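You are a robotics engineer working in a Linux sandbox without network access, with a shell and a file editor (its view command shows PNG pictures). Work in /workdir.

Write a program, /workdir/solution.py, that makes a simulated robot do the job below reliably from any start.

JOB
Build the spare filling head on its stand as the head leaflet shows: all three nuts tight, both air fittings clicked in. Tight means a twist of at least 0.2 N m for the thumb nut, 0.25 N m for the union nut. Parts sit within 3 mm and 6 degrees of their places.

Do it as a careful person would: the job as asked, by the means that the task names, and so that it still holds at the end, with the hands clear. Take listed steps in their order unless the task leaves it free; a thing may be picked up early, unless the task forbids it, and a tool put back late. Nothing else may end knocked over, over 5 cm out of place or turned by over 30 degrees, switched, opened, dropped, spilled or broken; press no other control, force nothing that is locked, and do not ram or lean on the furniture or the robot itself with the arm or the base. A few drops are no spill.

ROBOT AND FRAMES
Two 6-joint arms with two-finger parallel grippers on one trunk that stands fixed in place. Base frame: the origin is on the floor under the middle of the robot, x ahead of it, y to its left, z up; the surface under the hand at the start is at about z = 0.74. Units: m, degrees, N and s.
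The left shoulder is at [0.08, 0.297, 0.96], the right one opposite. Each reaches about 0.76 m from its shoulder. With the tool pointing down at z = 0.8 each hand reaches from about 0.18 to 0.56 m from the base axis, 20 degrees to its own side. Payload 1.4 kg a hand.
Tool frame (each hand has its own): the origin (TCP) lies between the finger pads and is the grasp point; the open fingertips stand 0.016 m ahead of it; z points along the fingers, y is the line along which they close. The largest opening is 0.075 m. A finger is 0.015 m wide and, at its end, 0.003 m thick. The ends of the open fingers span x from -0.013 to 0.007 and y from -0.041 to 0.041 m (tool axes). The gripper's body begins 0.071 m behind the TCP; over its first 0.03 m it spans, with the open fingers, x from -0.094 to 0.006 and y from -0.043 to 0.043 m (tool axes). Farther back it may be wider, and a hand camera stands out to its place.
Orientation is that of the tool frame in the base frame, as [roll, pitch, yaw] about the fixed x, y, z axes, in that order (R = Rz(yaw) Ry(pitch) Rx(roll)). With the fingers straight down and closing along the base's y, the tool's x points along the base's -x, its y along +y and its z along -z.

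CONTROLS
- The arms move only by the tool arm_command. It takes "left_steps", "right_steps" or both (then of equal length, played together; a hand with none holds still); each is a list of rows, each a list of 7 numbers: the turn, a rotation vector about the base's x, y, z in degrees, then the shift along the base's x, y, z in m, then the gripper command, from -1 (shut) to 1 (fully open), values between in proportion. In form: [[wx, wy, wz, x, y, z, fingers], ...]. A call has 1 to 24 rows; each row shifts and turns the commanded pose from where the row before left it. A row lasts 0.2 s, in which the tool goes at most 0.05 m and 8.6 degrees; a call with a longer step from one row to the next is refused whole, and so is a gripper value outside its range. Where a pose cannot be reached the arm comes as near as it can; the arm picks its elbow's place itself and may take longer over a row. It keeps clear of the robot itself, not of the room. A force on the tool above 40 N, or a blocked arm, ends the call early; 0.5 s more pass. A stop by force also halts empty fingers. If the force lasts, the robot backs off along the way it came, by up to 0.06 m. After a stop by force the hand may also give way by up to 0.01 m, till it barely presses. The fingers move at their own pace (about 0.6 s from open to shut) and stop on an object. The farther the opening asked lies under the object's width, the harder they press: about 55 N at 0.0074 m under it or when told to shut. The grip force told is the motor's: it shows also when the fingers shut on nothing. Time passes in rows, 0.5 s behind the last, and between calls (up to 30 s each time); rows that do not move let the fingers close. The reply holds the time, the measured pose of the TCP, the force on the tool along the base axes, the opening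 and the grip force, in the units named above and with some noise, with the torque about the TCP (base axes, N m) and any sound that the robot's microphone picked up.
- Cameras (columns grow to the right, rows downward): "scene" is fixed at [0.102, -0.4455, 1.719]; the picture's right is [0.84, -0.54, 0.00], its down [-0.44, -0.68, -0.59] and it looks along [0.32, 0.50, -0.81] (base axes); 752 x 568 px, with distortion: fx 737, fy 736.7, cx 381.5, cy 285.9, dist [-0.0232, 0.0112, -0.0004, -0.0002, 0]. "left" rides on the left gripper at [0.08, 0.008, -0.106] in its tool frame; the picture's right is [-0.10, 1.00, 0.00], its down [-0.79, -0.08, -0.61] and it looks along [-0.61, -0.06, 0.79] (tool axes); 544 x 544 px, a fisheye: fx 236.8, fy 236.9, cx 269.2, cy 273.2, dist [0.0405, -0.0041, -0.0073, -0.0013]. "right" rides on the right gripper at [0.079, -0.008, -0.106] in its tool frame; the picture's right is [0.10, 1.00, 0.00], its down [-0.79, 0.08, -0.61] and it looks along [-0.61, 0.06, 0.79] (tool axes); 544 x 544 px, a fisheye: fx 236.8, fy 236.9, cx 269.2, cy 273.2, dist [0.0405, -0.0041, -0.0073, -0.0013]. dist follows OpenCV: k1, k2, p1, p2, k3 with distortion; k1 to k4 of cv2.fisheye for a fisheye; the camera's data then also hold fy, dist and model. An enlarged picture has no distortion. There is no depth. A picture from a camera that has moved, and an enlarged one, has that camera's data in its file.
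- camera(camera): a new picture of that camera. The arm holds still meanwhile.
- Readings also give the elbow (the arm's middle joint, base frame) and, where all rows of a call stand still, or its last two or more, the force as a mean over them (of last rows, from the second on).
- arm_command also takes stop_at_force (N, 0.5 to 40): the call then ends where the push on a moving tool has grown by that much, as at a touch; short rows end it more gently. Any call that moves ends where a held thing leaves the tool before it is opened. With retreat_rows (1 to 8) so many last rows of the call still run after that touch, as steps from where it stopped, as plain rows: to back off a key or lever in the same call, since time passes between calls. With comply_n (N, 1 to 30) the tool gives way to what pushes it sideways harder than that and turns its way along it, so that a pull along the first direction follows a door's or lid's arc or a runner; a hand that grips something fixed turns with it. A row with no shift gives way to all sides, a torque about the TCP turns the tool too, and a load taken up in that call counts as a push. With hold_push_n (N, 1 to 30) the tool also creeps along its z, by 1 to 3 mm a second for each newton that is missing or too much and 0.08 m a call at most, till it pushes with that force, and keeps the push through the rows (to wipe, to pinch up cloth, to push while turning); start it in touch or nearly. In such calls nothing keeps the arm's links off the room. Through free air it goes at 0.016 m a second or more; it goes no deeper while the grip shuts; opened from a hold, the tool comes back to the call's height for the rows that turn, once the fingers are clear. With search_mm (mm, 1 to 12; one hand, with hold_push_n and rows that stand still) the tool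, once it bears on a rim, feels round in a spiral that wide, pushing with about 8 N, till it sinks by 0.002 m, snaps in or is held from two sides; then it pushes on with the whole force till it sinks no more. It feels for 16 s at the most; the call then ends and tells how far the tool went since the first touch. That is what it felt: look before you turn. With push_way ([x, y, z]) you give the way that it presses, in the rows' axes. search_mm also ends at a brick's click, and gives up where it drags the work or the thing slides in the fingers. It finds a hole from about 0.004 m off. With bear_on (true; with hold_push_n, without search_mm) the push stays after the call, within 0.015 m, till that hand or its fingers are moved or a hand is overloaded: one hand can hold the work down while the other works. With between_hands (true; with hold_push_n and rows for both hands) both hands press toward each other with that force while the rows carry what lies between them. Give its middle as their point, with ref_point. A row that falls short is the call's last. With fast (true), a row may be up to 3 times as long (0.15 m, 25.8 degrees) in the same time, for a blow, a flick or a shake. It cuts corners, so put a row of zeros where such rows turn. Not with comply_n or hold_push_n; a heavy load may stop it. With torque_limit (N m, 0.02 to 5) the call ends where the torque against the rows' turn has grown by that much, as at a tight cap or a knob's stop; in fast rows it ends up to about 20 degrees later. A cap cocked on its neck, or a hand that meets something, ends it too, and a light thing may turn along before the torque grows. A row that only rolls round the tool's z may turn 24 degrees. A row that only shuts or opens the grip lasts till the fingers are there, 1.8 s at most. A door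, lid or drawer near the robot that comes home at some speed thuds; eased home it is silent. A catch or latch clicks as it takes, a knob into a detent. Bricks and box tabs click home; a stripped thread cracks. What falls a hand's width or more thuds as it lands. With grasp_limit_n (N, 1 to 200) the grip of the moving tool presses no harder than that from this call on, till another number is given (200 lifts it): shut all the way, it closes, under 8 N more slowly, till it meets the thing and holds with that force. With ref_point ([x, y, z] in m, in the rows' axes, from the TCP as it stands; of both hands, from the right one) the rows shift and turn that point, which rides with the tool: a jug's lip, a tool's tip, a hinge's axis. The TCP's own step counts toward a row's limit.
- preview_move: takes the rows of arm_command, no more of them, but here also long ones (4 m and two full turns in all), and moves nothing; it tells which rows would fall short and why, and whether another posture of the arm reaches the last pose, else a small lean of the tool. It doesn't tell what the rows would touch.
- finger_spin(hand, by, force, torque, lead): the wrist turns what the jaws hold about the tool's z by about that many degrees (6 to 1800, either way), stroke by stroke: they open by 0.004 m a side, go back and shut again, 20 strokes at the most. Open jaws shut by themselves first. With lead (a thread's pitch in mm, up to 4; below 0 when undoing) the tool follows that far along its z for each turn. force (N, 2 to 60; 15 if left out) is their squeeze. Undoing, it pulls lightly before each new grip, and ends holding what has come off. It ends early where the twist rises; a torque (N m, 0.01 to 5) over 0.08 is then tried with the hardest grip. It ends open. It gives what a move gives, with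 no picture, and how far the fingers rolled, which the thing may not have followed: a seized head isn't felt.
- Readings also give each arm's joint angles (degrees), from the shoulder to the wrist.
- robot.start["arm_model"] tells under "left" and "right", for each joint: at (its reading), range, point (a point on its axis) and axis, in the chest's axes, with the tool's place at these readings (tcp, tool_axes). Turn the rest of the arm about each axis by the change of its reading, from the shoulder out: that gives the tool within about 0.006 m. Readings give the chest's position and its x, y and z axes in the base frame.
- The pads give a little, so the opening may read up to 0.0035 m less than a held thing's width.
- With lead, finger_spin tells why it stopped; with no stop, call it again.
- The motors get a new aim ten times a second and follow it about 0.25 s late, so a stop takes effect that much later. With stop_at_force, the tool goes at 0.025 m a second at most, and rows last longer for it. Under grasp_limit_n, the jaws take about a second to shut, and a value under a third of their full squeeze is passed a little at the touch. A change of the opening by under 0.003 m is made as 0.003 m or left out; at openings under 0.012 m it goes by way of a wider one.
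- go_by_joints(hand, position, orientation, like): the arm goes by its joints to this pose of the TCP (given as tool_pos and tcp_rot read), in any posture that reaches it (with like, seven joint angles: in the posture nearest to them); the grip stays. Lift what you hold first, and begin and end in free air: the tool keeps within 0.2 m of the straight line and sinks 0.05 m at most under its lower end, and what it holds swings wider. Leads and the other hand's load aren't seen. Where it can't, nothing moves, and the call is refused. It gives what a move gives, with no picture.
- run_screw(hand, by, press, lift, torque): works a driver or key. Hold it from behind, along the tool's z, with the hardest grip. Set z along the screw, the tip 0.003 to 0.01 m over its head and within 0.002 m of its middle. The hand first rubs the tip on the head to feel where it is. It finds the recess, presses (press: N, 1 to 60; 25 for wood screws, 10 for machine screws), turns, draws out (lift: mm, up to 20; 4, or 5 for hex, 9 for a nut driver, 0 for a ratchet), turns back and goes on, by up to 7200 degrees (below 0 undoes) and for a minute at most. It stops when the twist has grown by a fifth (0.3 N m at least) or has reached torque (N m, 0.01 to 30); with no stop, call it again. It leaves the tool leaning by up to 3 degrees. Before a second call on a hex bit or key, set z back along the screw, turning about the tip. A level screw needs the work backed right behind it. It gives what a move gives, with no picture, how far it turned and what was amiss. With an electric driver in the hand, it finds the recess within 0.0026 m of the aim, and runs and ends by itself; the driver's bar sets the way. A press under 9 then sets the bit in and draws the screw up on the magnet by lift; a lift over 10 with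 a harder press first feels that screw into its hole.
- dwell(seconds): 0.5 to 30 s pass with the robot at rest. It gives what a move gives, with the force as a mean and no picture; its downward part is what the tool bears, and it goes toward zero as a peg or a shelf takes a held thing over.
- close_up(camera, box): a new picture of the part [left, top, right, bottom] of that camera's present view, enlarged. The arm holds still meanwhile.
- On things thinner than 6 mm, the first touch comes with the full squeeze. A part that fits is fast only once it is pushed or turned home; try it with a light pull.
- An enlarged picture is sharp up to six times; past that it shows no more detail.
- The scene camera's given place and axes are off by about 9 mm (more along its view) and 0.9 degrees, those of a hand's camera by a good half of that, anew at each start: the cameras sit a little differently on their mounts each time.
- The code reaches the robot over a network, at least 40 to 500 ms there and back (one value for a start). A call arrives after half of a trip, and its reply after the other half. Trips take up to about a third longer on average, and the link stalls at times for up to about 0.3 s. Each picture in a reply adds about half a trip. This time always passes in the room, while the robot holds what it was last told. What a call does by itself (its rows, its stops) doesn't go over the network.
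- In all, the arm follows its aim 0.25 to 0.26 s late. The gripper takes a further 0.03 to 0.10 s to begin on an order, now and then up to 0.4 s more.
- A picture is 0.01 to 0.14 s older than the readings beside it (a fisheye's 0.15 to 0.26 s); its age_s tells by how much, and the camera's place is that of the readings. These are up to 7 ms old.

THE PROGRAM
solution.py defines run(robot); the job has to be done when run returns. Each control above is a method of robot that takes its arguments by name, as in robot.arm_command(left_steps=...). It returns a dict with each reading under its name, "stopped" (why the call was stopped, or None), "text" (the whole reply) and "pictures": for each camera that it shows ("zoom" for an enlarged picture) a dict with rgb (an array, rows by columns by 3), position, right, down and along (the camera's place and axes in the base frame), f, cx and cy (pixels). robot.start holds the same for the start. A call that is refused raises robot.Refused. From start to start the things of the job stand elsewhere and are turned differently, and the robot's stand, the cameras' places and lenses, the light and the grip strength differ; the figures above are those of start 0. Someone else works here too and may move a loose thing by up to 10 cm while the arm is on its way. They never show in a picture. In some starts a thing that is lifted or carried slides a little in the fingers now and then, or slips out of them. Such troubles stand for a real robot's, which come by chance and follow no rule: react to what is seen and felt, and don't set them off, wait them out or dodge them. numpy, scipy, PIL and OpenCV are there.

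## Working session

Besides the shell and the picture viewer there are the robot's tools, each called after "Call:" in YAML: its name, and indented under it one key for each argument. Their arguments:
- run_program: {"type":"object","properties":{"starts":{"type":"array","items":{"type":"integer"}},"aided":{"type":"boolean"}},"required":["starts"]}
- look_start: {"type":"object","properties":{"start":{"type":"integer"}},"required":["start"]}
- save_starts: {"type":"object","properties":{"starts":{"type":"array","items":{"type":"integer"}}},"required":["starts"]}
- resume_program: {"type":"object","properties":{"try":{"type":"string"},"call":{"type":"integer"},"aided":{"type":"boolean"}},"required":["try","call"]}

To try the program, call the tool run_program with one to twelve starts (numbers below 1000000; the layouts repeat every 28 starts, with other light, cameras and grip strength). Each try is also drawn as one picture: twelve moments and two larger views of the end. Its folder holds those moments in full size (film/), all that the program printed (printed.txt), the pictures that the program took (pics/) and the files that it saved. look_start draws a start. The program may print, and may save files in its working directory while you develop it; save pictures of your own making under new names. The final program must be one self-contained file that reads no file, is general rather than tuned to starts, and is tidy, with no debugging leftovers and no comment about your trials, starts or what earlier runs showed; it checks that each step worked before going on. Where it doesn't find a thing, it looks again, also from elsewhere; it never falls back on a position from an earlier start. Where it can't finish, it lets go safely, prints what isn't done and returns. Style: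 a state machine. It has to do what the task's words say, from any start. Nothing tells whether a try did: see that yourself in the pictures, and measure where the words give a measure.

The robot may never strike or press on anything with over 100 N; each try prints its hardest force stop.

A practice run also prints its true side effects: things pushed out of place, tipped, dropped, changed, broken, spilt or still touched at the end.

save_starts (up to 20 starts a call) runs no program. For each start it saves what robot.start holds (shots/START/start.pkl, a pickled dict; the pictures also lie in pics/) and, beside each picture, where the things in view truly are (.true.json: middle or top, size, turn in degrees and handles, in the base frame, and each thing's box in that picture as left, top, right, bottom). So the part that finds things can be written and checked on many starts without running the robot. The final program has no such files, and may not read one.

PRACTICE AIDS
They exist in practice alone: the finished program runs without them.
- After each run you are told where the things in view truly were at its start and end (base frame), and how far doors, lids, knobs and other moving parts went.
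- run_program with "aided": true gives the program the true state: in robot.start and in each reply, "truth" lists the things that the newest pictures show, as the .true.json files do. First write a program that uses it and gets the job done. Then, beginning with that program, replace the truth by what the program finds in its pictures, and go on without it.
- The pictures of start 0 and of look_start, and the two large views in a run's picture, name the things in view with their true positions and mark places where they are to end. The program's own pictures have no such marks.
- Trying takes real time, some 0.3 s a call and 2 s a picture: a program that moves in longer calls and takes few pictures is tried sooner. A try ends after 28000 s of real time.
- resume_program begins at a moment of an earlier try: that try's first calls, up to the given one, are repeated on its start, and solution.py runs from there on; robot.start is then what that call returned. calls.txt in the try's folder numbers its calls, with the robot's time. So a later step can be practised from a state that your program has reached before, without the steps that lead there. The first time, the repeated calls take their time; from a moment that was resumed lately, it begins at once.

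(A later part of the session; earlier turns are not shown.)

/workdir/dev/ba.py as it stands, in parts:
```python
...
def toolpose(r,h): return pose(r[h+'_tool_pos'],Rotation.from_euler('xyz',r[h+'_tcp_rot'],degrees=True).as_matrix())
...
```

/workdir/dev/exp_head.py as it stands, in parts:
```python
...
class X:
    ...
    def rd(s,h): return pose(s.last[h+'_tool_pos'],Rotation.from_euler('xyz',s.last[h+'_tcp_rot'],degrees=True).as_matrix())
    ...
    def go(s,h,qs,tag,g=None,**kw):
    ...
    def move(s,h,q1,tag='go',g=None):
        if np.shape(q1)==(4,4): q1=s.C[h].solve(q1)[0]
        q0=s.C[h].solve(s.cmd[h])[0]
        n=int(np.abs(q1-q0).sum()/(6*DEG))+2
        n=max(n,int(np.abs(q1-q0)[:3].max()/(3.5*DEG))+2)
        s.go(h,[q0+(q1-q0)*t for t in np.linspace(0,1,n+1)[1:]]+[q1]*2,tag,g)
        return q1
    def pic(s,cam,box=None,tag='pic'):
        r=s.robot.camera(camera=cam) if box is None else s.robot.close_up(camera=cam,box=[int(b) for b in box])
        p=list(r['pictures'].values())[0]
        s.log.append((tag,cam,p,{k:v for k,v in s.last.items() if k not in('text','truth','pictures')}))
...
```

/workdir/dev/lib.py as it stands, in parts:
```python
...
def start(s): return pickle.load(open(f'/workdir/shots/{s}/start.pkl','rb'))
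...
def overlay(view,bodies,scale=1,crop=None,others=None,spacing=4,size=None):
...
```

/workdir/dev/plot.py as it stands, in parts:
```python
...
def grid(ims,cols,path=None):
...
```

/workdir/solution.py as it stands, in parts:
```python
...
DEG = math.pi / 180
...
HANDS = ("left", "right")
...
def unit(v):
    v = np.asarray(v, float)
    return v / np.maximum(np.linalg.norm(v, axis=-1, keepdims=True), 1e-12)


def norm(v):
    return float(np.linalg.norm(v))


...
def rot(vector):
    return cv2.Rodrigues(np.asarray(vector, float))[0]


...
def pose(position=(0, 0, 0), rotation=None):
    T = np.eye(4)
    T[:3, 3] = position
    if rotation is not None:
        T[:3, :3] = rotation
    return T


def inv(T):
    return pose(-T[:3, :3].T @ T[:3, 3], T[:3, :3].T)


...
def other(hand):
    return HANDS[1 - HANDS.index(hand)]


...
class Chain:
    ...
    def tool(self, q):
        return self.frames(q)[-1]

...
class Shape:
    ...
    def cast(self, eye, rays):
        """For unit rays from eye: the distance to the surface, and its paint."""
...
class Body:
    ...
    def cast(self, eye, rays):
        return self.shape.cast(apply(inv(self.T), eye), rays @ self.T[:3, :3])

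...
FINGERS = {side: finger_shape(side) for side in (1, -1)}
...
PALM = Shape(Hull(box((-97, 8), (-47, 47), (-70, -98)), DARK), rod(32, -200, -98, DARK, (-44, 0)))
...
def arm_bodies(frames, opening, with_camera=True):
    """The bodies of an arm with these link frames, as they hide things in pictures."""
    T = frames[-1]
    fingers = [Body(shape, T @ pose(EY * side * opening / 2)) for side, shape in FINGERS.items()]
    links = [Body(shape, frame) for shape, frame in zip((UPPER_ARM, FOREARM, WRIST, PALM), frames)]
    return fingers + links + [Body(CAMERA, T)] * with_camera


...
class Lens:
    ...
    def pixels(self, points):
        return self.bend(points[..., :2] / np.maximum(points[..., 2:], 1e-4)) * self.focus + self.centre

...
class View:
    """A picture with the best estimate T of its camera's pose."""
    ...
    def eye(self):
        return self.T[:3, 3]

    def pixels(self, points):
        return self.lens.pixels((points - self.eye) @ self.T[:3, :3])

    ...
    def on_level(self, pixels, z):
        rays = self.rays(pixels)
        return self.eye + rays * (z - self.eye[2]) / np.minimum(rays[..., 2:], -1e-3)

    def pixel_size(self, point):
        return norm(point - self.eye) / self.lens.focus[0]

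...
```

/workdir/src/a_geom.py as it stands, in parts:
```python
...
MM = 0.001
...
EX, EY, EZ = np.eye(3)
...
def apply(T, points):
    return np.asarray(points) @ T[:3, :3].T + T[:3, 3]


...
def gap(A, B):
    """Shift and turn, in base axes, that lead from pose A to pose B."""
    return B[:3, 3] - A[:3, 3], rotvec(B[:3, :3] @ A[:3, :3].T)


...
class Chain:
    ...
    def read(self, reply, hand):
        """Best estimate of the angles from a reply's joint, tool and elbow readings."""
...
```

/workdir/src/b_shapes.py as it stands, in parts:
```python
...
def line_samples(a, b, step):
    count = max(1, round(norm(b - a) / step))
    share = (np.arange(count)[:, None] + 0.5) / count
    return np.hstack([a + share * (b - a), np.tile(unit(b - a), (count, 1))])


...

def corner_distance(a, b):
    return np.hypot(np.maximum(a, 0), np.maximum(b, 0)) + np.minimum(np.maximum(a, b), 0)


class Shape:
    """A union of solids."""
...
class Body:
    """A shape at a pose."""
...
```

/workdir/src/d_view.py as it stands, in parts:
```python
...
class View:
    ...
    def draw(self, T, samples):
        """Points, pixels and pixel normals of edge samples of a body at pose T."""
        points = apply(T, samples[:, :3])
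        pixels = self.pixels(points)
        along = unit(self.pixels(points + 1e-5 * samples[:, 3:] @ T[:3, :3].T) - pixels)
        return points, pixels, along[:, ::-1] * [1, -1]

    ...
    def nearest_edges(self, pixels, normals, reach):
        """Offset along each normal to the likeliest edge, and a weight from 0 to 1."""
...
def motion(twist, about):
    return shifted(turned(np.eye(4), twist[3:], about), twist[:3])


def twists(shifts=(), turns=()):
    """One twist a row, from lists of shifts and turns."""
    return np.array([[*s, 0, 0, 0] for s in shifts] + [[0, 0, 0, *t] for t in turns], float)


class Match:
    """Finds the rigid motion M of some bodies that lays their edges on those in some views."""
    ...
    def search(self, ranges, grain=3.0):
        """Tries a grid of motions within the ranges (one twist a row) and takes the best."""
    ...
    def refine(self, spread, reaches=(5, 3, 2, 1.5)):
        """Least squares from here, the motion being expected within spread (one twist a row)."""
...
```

View /workdir/dev/p.png

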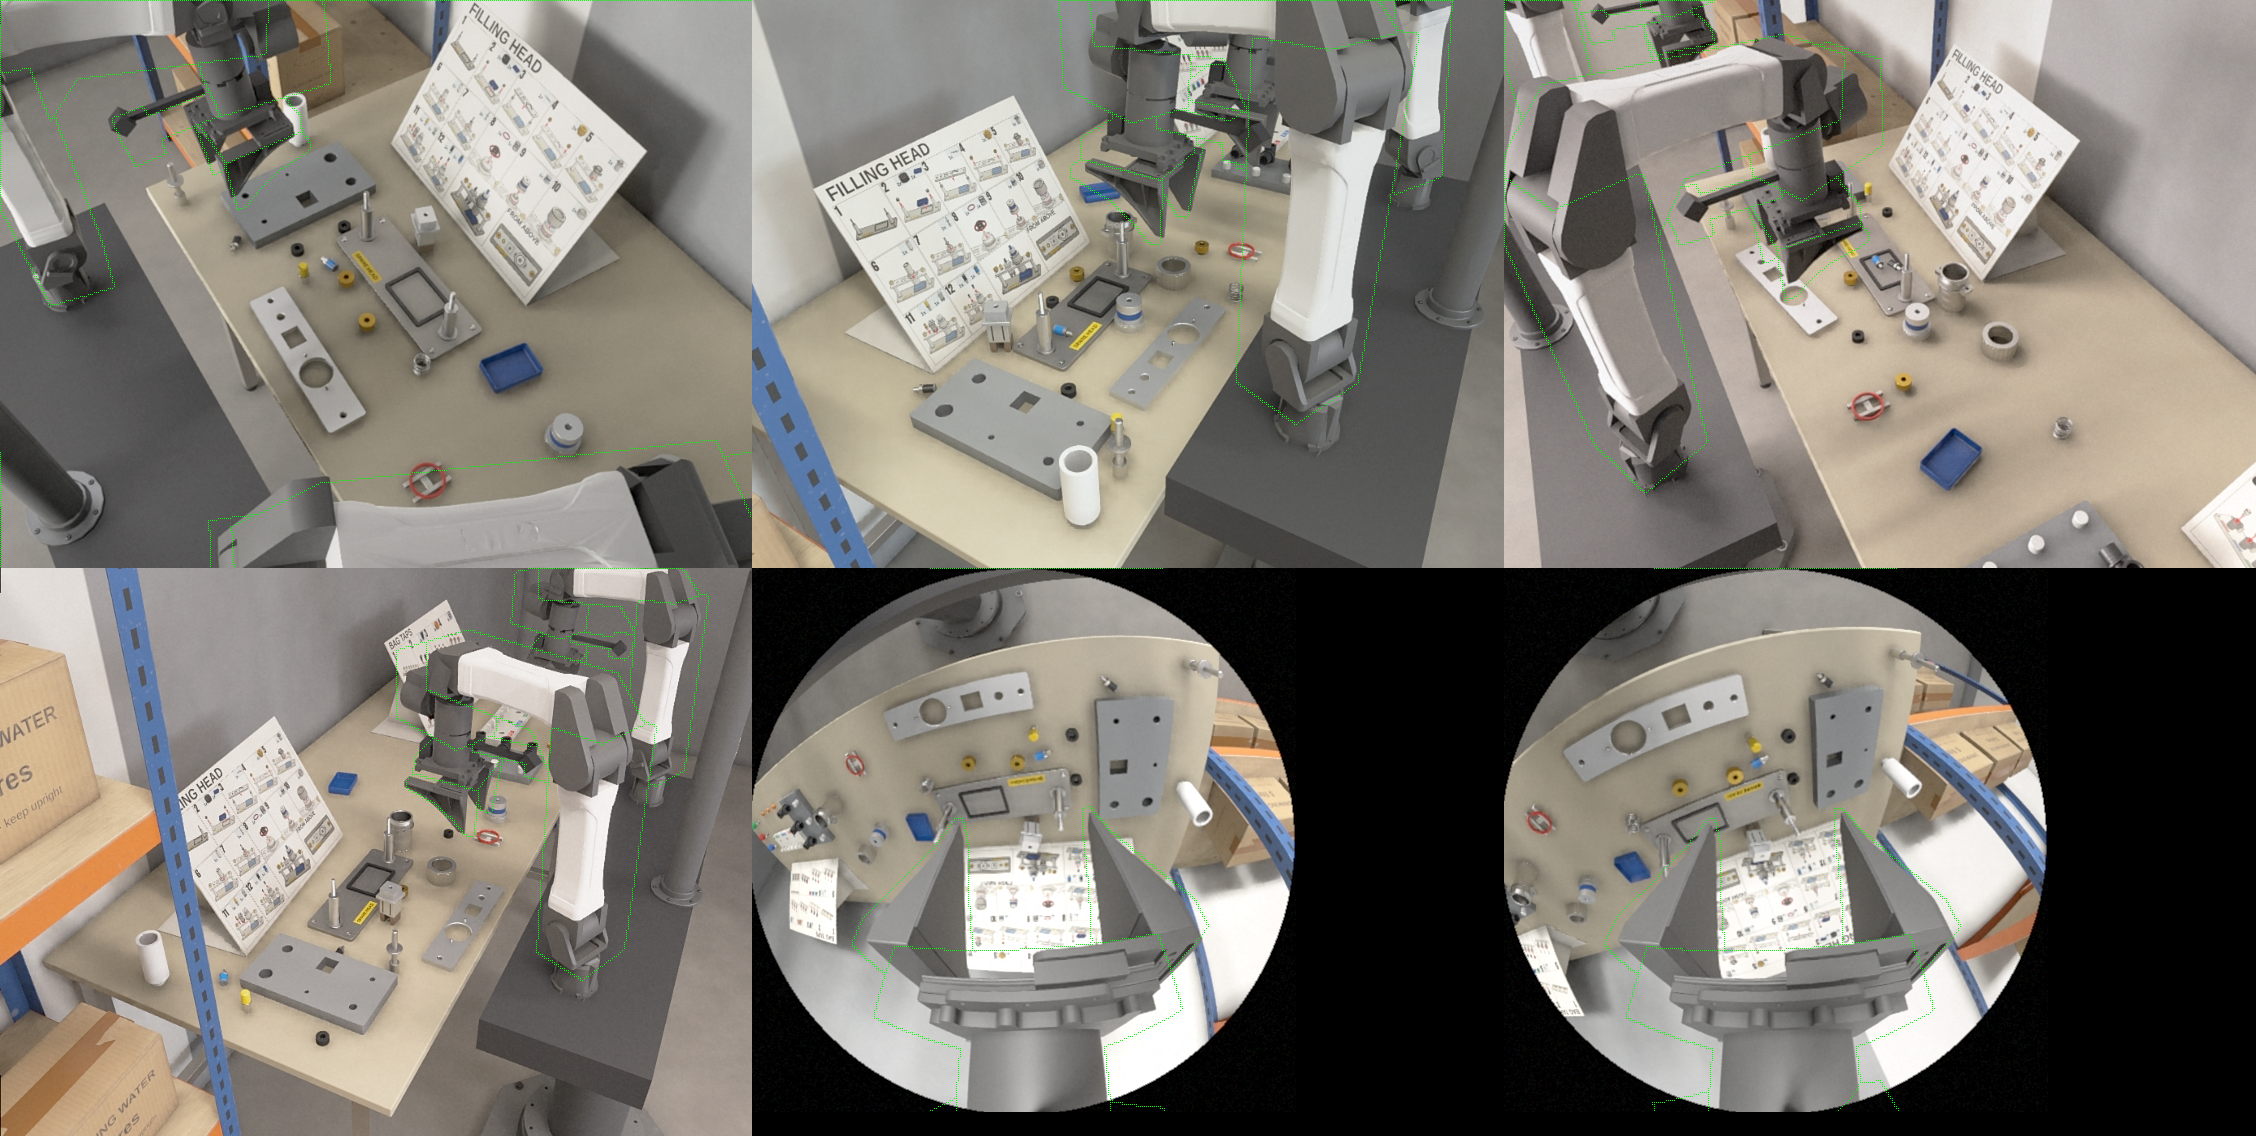

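```bash
cd /workdir; python - <<'E'
import sys; sys.path[:0]=['/workdir/dev']
from lib import *
v=View(start(1)['pictures']['scene']); v5=View(start(5)['pictures']['scene'])
for z in (0.89,0.9): print(v.on_level(np.array([[1167-752,478]]),z)*1000, v5.on_level(np.array([[478,1018-568],[648,1066-568]]),z)*1000)
print(v5.on_level(np.array([[478,1045-568]]),0.84)*1000)
E
cat src/*.py dev/exp_head.py > solution.py; cat >> solution.py <<'E'
def main(x):
    import json
    rng=np.random.default_rng(0)
    things={}
    for c in ('scene','left','right'):
        for t in json.load(open(f'/workdir/shots/0/pics/000_{c}.true.json'))['things']: things[(t['name'],tuple(t['centre']))]=t
    things=[(t['name'],np.array(t['centre']),norm(t['size'])/2) for t in things.values()]
    things+=[('black',np.array([0.315,0.35,0.747]),0.03),('post',np.array([0.52,0.255,0.83]),0.035),('post',np.array([0.52,0.025,0.83]),0.035),('window',np.array([0.31,0.15,0.75]),0.06),('hole',np.array([0.31,0.03,0.75]),0.06),('block',np.array([0.40,0.40,0.76]),0.06)]
    for h in HANDS:
        c=x.C[h]; mount=inv(x.rd(h))@View(x.robot.start['pictures'][h]).told
        x.move(other(h),np.array([0,-30,25,75,0,0])*DEG)
        if h=='right': mount=inv(pose(x.robot.start[h+'_tool_pos'],Rotation.from_euler('xyz',x.robot.start[h+'_tcp_rot'],degrees=True).as_matrix()))@View(x.robot.start['pictures'][h]).told
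        v=View(x.robot.start['pictures'][h]); hand=[b for b in arm_bodies([np.eye(4)]*4,0.075,False) if b.shape in (PALM,*FINGERS.values())]
        Q=rng.uniform([-60,-35,-50,30,-40,-110],[20 if h=='left' else 60,40,45,84,40,110],(40000,6))*DEG
        Ts=np.array([c.tool(q) for q in Q]); cams=Ts@mount
        ok=(Ts[:,2,3]>0.9)&(Ts[:,0,3]<0.56)&(Ts[:,0,3]>0.28)&(cams[:,0,3]>0.24)&(cams[:,2,3]>0.93)&(Ts[:,1,3]<0.42)&(Ts[:,1,3]>-0.42)&(Ts[:,2,2]<-0.6)
        Q,Ts,cams=Q[ok],Ts[ok],cams[ok]
        first=True
        for name,p,r in sorted(things,key=lambda t:t[1][1]):
            if (p[1]>0)!=(h=='left'): continue
            loc=np.einsum('nij,ni->nj',cams[:,:3,:3],p-cams[:,:3,3]); d=np.linalg.norm(loc,axis=1)
            free=(loc[:,2]/d>0.75)
            for off in ([0,0,0],[1,0,0],[-1,0,0],[0,1,0],[.7,.7,0],[-.7,.7,0]):
                free&=cast(hand,mount[:3,3],unit(loc+np.array(off)*(r+0.015))@mount[:3,:3].T)[2]<0
            el=np.arcsin((cams[:,2,3]-p[2])/d)/DEG
            for want in (35,85):
                k=np.argmin(abs(el-want)/20+d/0.1+100*~free)
                x.move(h,Q[k]); x.go(h,[Q[k]]*2,'w')
                v.T=x.rd(h)@pose(rotation=rot(np.array([1.5,-3,1])*DEG*(h=='left')))@mount; px=v.pixels(p); s=max(46,(r+0.015)/v.pixel_size(p))
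                x.pic(h,np.clip([px[0]-s,px[1]-s,px[0]+s,px[1]+s],0,544),name); x.pic(h,None,'full')
                if first:
                    first=False
                    for g in (-0.2,-0.65,1):
                        x.go(h,[Q[k]]*6,'g',g); s=80 if g==1 else 48
                        x.pic(h,[272-s,275-s,272+s,275+s],'fing')
E
```

```text
[[147.61 452.59 890.  ]] [[168.14 460.65 890.  ]
 [-56.56 440.54 890.  ]]
[[144.47 459.68 900.  ]] [[165.7  469.44 900.  ]
 [-56.08 449.59 900.  ]]
[[162.88 463.77 840.  ]]
```

Call:
run_program:
  starts: [0]
  aided: true

```text
start 0: the program ran to its end; ended at 454 s after 236 calls; force stops 0; side effects: none; picture: runs/010_start0/film.png
truly, at the start (base frame, m): drip dish middle [0.557, -0.096, 0.749], turned 171.0 degrees; buffer middle [0.402, 0.273, 0.746], turned -84.0 degrees; buffer middle [0.493, 0.273, 0.746], turned 1.0 degrees; carrier plate middle [0.313, 0.089, 0.748], turned -92.0 degrees; valve body middle [0.429, -0.318, 0.779], turned 57.0 degrees; nozzle liner middle [0.53, 0.497, 0.791], turned -167.0 degrees; valve stem middle [0.285, 0.477, 0.789], turned -171.0 degrees; valve spring middle [0.448, -0.021, 0.753], turned -109.0 degrees; valve gasket middle [0.355, -0.17, 0.75], turned -90.0 degrees; air cylinder middle [0.547, -0.222, 0.764], turned 103.0 degrees; cap gripper middle [0.585, 0.17, 0.78], turned -110.0 degrees; photo eye middle [0.382, 0.212, 0.763], turned -123.0 degrees; thumb nut middle [0.42, 0.085, 0.75], turned -170.0 degrees; thumb nut middle [0.436, 0.173, 0.75], turned -118.0 degrees; union nut middle [0.621, -0.345, 0.757], turned -31.0 degrees; blue air fitting middle [0.431, 0.22, 0.748], turned -166.0 degrees
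truly, at the end (base frame, m): drip dish middle [0.557, -0.096, 0.749], turned 171.0 degrees; buffer middle [0.402, 0.273, 0.746], turned -84.0 degrees; buffer middle [0.493, 0.273, 0.746], turned 1.0 degrees; carrier plate middle [0.313, 0.089, 0.748], turned -92.0 degrees; valve body middle [0.429, -0.318, 0.779], turned 57.0 degrees; nozzle liner middle [0.53, 0.497, 0.791], turned -167.0 degrees; valve stem middle [0.285, 0.477, 0.789], turned -171.0 degrees; valve spring middle [0.448, -0.021, 0.753], turned -109.0 degrees; valve gasket middle [0.355, -0.17, 0.75], turned -90.0 degrees; air cylinder middle [0.547, -0.222, 0.764], turned 103.0 degrees; cap gripper middle [0.585, 0.17, 0.78], turned -110.0 degrees; photo eye middle [0.382, 0.212, 0.763], turned -123.0 degrees; thumb nut middle [0.42, 0.085, 0.75], turned -170.0 degrees; thumb nut middle [0.436, 0.173, 0.75], turned -118.0 degrees; union nut middle [0.621, -0.345, 0.757], turned -31.0 degrees; blue air fitting middle [0.431, 0.22, 0.748], turned -166.0 degrees
```

```bash
cd /workdir; cat > dev/t.py <<'E'
from ba import *
log=[l for l in pickle.load(open('runs/010_start0/log.pkl','rb')) if isinstance(l[2],dict) and l[0] not in('full','fing')]
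ims=[]
for i,l in enumerate(log):
    im=cv2.resize(l[2]['rgb'],(272,272),interpolation=cv2.INTER_AREA)[::-1,::-1].copy(); cv2.putText(im,f'{i} {l[0]}',(2,12),0,0.45,(255,0,0)); ims.append(im)
grid(ims,8,'dev/p.png')
E
python dev/t.py
```

```text
(no output)
```

View /workdir/dev/p.png

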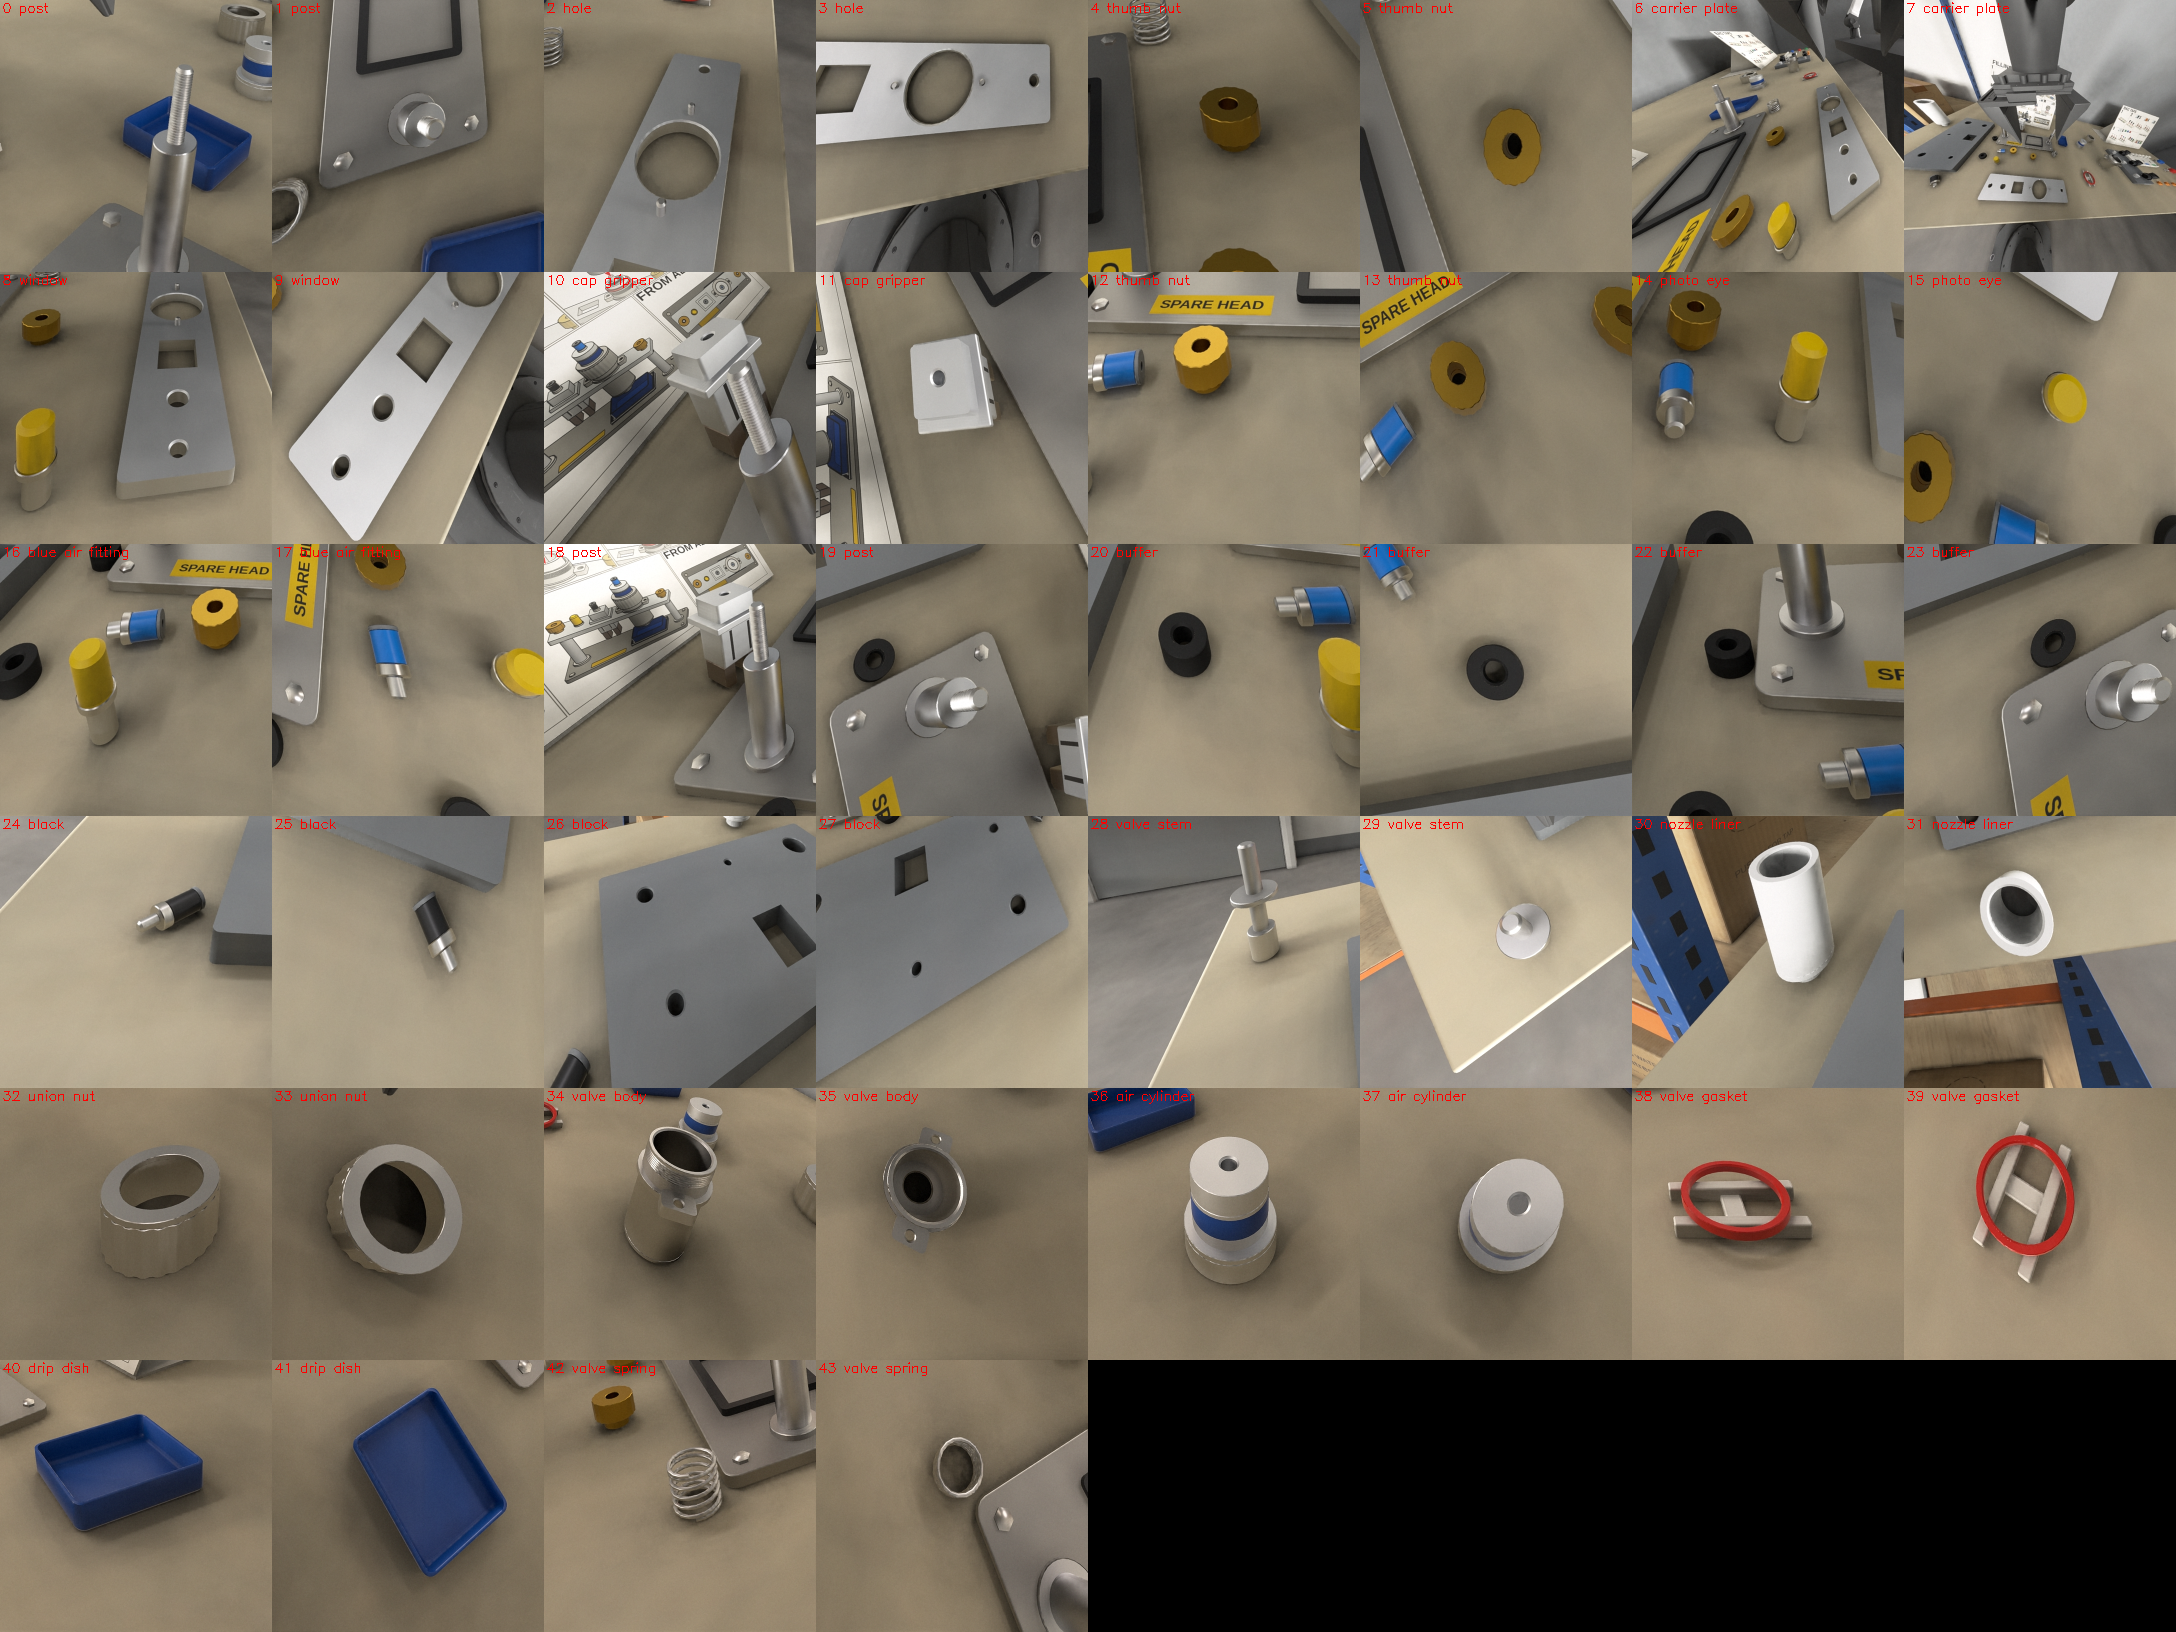

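```bash
cd /workdir; cat > dev/t.py <<'E'
from ba import *
log=[l for l in pickle.load(open('runs/010_start0/log.pkl','rb')) if l[0]=='fing']
print([l[3][l[1]+'_opening'] for l in log])
grid([(255*(l[2]['rgb']/255)**0.7).astype(np.uint8) for l in log],3,'dev/p.png')
E
python dev/t.py
```

```text
[0.0304, 0.0133, 0.0745, 0.0301, 0.0133, 0.0749]
```

View /workdir/dev/p.png

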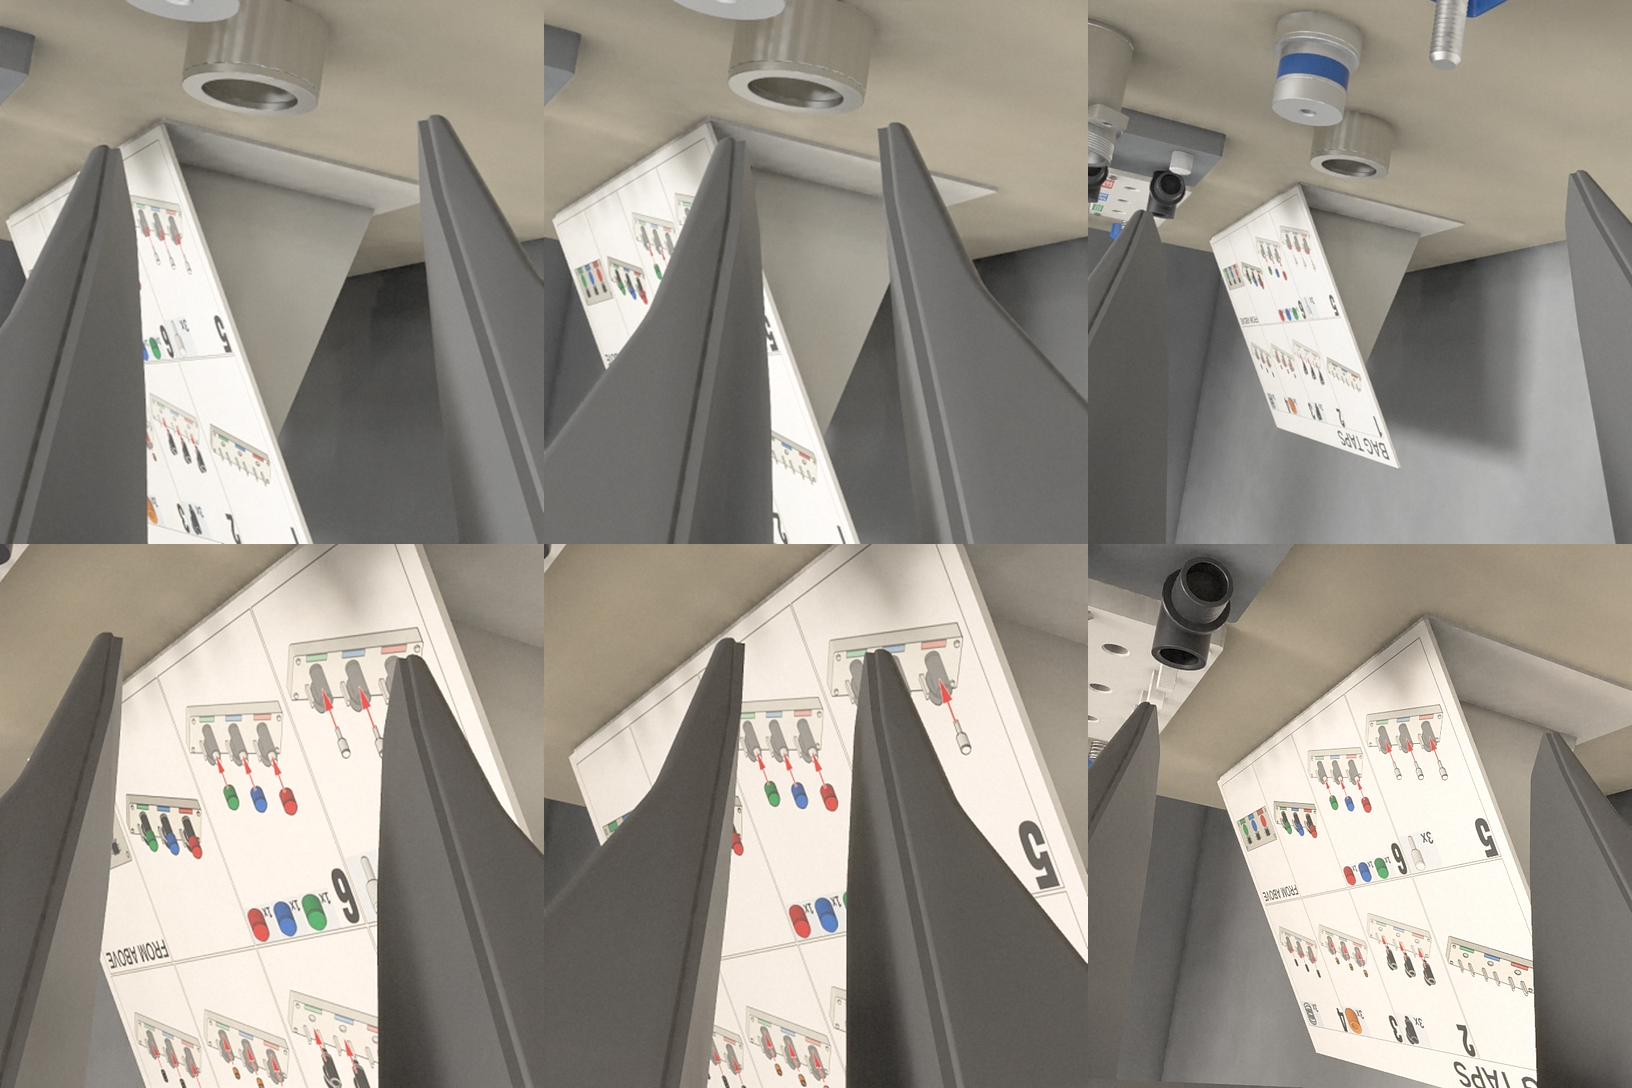

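```bash
cd /workdir; python - <<'E'
s=open('/workdir/src/b_shapes.py').read()
new='''class Wire:
    """Lines through points, in mm. They offer edges but neither hide nor obstruct."""

    def __init__(self, *lines):
        self.lines = [np.array(line, float) * MM for line in lines]
        self.low, self.high = np.vstack(self.lines).min(0), np.vstack(self.lines).max(0)

    def creases(self, step):
        return [line_samples(a, b, step) for line in self.lines for a, b in itertools.pairwise(line)]

    def outlines(self, eye, step):
        return []

    def hits(self, eye, rays):
        return []

    def distance(self, points):
        return np.full(len(points), np.inf)


def corner_distance'''
open('/workdir/src/b_shapes.py','w').write(s.replace('def corner_distance',new,1))
E
cat > dev/fit_fing.py <<'E'
from ba import *
P=dict(cy=3,dy=8.5,dz=-12,ey=28,fx=-6,fz=16,gx=-10,gy=0,hx=-46,hy=0,tz=16,ay=0)
@functools.lru_cache(None)
def mk(items):
    p=type('P',(),dict(items))
    L=[[(6,0.2,16),(6,2.2,16)],[(5.5,p.cy,14),(5.5,p.dy,p.dz),(5.5,p.ey,-48)],[(5,p.ay,p.tz),(-4,p.ay,p.fz)],[(p.gx,p.gy,12),(p.hx,p.hy,-30)]]
    return {s:Shape(Wire(*[np.array(l)*[1,s,1] for l in L])) for s in (1,-1)}
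def bodies(params,o): return [Body(sh,pose(EY*s*o/2)) for s,sh in mk(tuple(params.items())).items()]
sets=[]
for path in ['runs/010_start0']+[f'runs/006_start{s}' for s in range(4)]:
    log=[l for l in pickle.load(open(path+'/log.pkl','rb')) if l[0]=='fing' and isinstance(l[2],dict)]
    for h in HANDS:
        V=[]
        for l in log:
            if l[1]==h and l[3][h+'_opening']>0.005:
                v=View(l[2]); v.o=l[3][h+'_opening']; v.T=v.told=inv(toolpose(l[3],h))@v.told; V.append(v)
        for v in V: v.T=V[0].T
        sets.append(V)
ims=[]
for V in sets:
    v=V[0]; m=Match([v],bodies(P,v.o),about=v.eye,spacing=2).search(twists(np.eye(3)*12*MM),2).refine(np.diag([.005]*3+[.008]*3),(8,5,4,3,2))
    for u in V: u.T=inv(m.M)@u.T
    print(m.twist*1000,m.support)
from scipy.optimize import least_squares
free=[k for k in P if k!='fx']
for reach in (6,4,3,2,1.5):
    obs=[]
    for gi,V in enumerate(sets):
        for v in V:
            for bi,b in enumerate(bodies(P,v.o)):
                L=np.vstack([a+np.linspace(.05,.95,n)[:,None]*(c-a) for n,(a,c) in zip((4,20,30,8,40),[pr for l in b.shape.solids[0].lines for pr in itertools.pairwise(l)])])
                D=np.vstack([np.tile(unit(c-a),(n,1)) for n,(a,c) in zip((4,20,30,8,40),[pr for l in b.shape.solids[0].lines for pr in itertools.pairwise(l)])])
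                _,px,nm=v.draw(b.T,np.hstack([L,D])); k=1 if v.lens.fisheye else 2
                miss,w=v.nearest_edges(px,nm,reach*k); obs.append((gi,v,bi,px+miss[:,None]*nm,nm,np.sqrt(w)/k))
    def res(x):
        p={**P,**dict(zip(free,x))}; R=[]
        for gi,v,bi,px,nm,w in obs:
            b=bodies(p,v.o)[bi]
            L=np.vstack([a+np.linspace(.05,.95,n)[:,None]*(c-a) for n,(a,c) in zip((4,20,30,8,40),[pr for l in b.shape.solids[0].lines for pr in itertools.pairwise(l)])])
            M=motion(x[len(free)+6*gi:][:6]*MM,v.eye)
            R.append(((v.pixels(apply(inv(M)@b.T,L))-px)*nm).sum(1)*w)
        return np.concatenate(R)
    r=least_squares(res,np.r_[[P[k] for k in free],np.zeros(6*len(sets))],loss='cauchy',f_scale=reach/4,diff_step=None,max_nfev=5); x=r.x
    P.update(zip(free,x))
    for gi,V in enumerate(sets):
        M=motion(x[len(free)+6*gi:][:6]*MM,V[0].eye)
        for v in V: v.T=M@v.T
    print(reach,np.median(abs(r.fun)),{k:round(float(v),2) for k,v in P.items()})
for V in sets:
    d,w=gap(V[0].told,V[0].T); print(d/MM,w/DEG)
grid([overlay(v,bodies(P,v.o),spacing=3) for v in sets[0]+sets[1][:1]+sets[4][:1]+sets[7][1:2]],3,'dev/p.png')
E
time python dev/fit_fing.py
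```

```text
/workdir/src/d_view.py:217: RuntimeWarning: divide by zero encountered in scalar divide
  noise = math.hypot(1, 0.25 * MM / view.pixel_size(self.about))
Traceback (most recent call last):
  File "/workdir/dev/fit_fing.py", line 21, in <module>
    v=V[0]; m=Match([v],bodies(P,v.o),about=v.eye,spacing=2).search(twists(np.eye(3)*12*MM),2).refine(np.diag([.005]*3+[.008]*3),(8,5,4,3,2))
              ~~~~~~~~~~~~~~~~~~~~~~~~~~~~~~~~~~~~~~~~~~~~~~~~~~~~~~~~~~~~~~~~~~~~~~~~~~~~~~~~~~~~~~~^^^^^^^^^^^^^^^^^^^^^^^^^^^^^^^^^^^^^^^^
  File "/workdir/src/d_view.py", line 218, in refine
    miss, weight = view.nearest_edges(pixels, normals, reach * math.sqrt(noise))
                   ~~~~~~~~~~~~~~~~~~^^^^^^^^^^^^^^^^^^^^^^^^^^^^^^^^^^^^^^^^^^^
  File "/workdir/src/d_view.py", line 108, in nearest_edges
    span = math.ceil(reach) + 1
           ~~~~~~~~~^^^^^^^
OverflowError: cannot convert float infinity to integer

real	0m0.705s
user	0m0.583s
sys	0m0.416s
```

View /workdir/dev/p.png

```text
The path /workdir/dev/p.png does not exist. Please provide a valid path.
```

```bash
cd /workdir; sed -i 's|0.25 \* MM / view.pixel_size(self.about))|0.25 * MM / view.pixel_size(points.mean(0)))|' src/d_view.py; time python dev/fit_fing.py
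```

```text
[  0.58   2.21 -12.11  -0.8   27.26   1.37] 0.7725653052330017
[ -1.98  -0.11  -1.5   14.74  25.25 -19.56] 0.6850782632827759
[  3.61   1.98 -14.98   8.18   8.9   -8.96] 0.4154511094093323
[ 1.23  0.26 -2.41 -3.19  4.58  5.4 ] 0.4816822111606598
[-0.32 -1.78 -5.88  9.47  6.62 -8.52] 0.5185845494270325
[-6.07 -3.92 -4.98  4.74  8.63  1.46] 0.5005279183387756
[ 4.6  -0.23 -9.23  4.23 15.7  -1.54] 0.41759049892425537
[ 2.66  9.62 -6.93 -1.49  2.9   2.4 ] 0.49966442584991455
[ 4.95 -2.92 -8.29  6.5  16.42 -7.44] 0.4434545338153839
[ -0.67   0.45 -12.55   5.42   9.67  -1.96] 0.4197857975959778
6 0.3995839500787911 {'cy': 3.01, 'dy': 8.17, 'dz': -10.89, 'ey': 24.42, 'fx': -6.0, 'fz': 17.17, 'gx': -12.01, 'gy': -0.15, 'hx': -47.21, 'hy': 1.16, 'tz': 16.8, 'ay': -0.22}
4 0.302459786164652 {'cy': 3.22, 'dy': 7.81, 'dz': -10.18, 'ey': 23.88, 'fx': -6.0, 'fz': 17.26, 'gx': -8.02, 'gy': -0.68, 'hx': -46.63, 'hy': 2.78, 'tz': 16.86, 'ay': 0.23}
3 0.2286069227940244 {'cy': 3.25, 'dy': 7.8, 'dz': -10.17, 'ey': 23.94, 'fx': -6.0, 'fz': 17.23, 'gx': -8.0, 'gy': -0.54, 'hx': -46.82, 'hy': 1.88, 'tz': 16.85, 'ay': 0.23}
2 0.13386487592343543 {'cy': 3.16, 'dy': 7.57, 'dz': -10.25, 'ey': 23.43, 'fx': -6.0, 'fz': 17.06, 'gx': -9.36, 'gy': -0.4, 'hx': -47.35, 'hy': 2.1, 'tz': 16.95, 'ay': 0.15}
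1.5 0.1088708211962573 {'cy': 3.17, 'dy': 7.54, 'dz': -10.49, 'ey': 23.13, 'fx': -6.0, 'fz': 16.93, 'gx': -9.43, 'gy': -0.36, 'hx': -47.53, 'hy': 2.09, 'tz': 16.84, 'ay': 0.16}
[-3.44 -1.66  9.23] [-0.07 -0.14  0.42]
[ 0.68  0.3  -1.89] [-0.4  -0.56  0.71]
[-4.58 -2.01  9.58] [-0.22  0.36  0.23]
[-0.9   0.34 -1.89] [-0.45 -0.04  0.58]
[ 0.57 -0.29  1.51] [-0.3  -0.14 -0.86]
[ 4.86  4.3  -1.26] [-0.43  0.52  0.21]
[-6.05 -1.81  3.22] [-0.94  0.26 -0.53]
[-2.01 -8.8   2.62] [-0.16 -0.16  0.6 ]
[-6.77  1.78  2.43] [-0.53  0.37 -0.08]
[ 0.53 -1.89  7.34] [-0.6  -0.32 -0.33]
real	0m13.145s
user	0m16.686s
sys	0m0.232s
```

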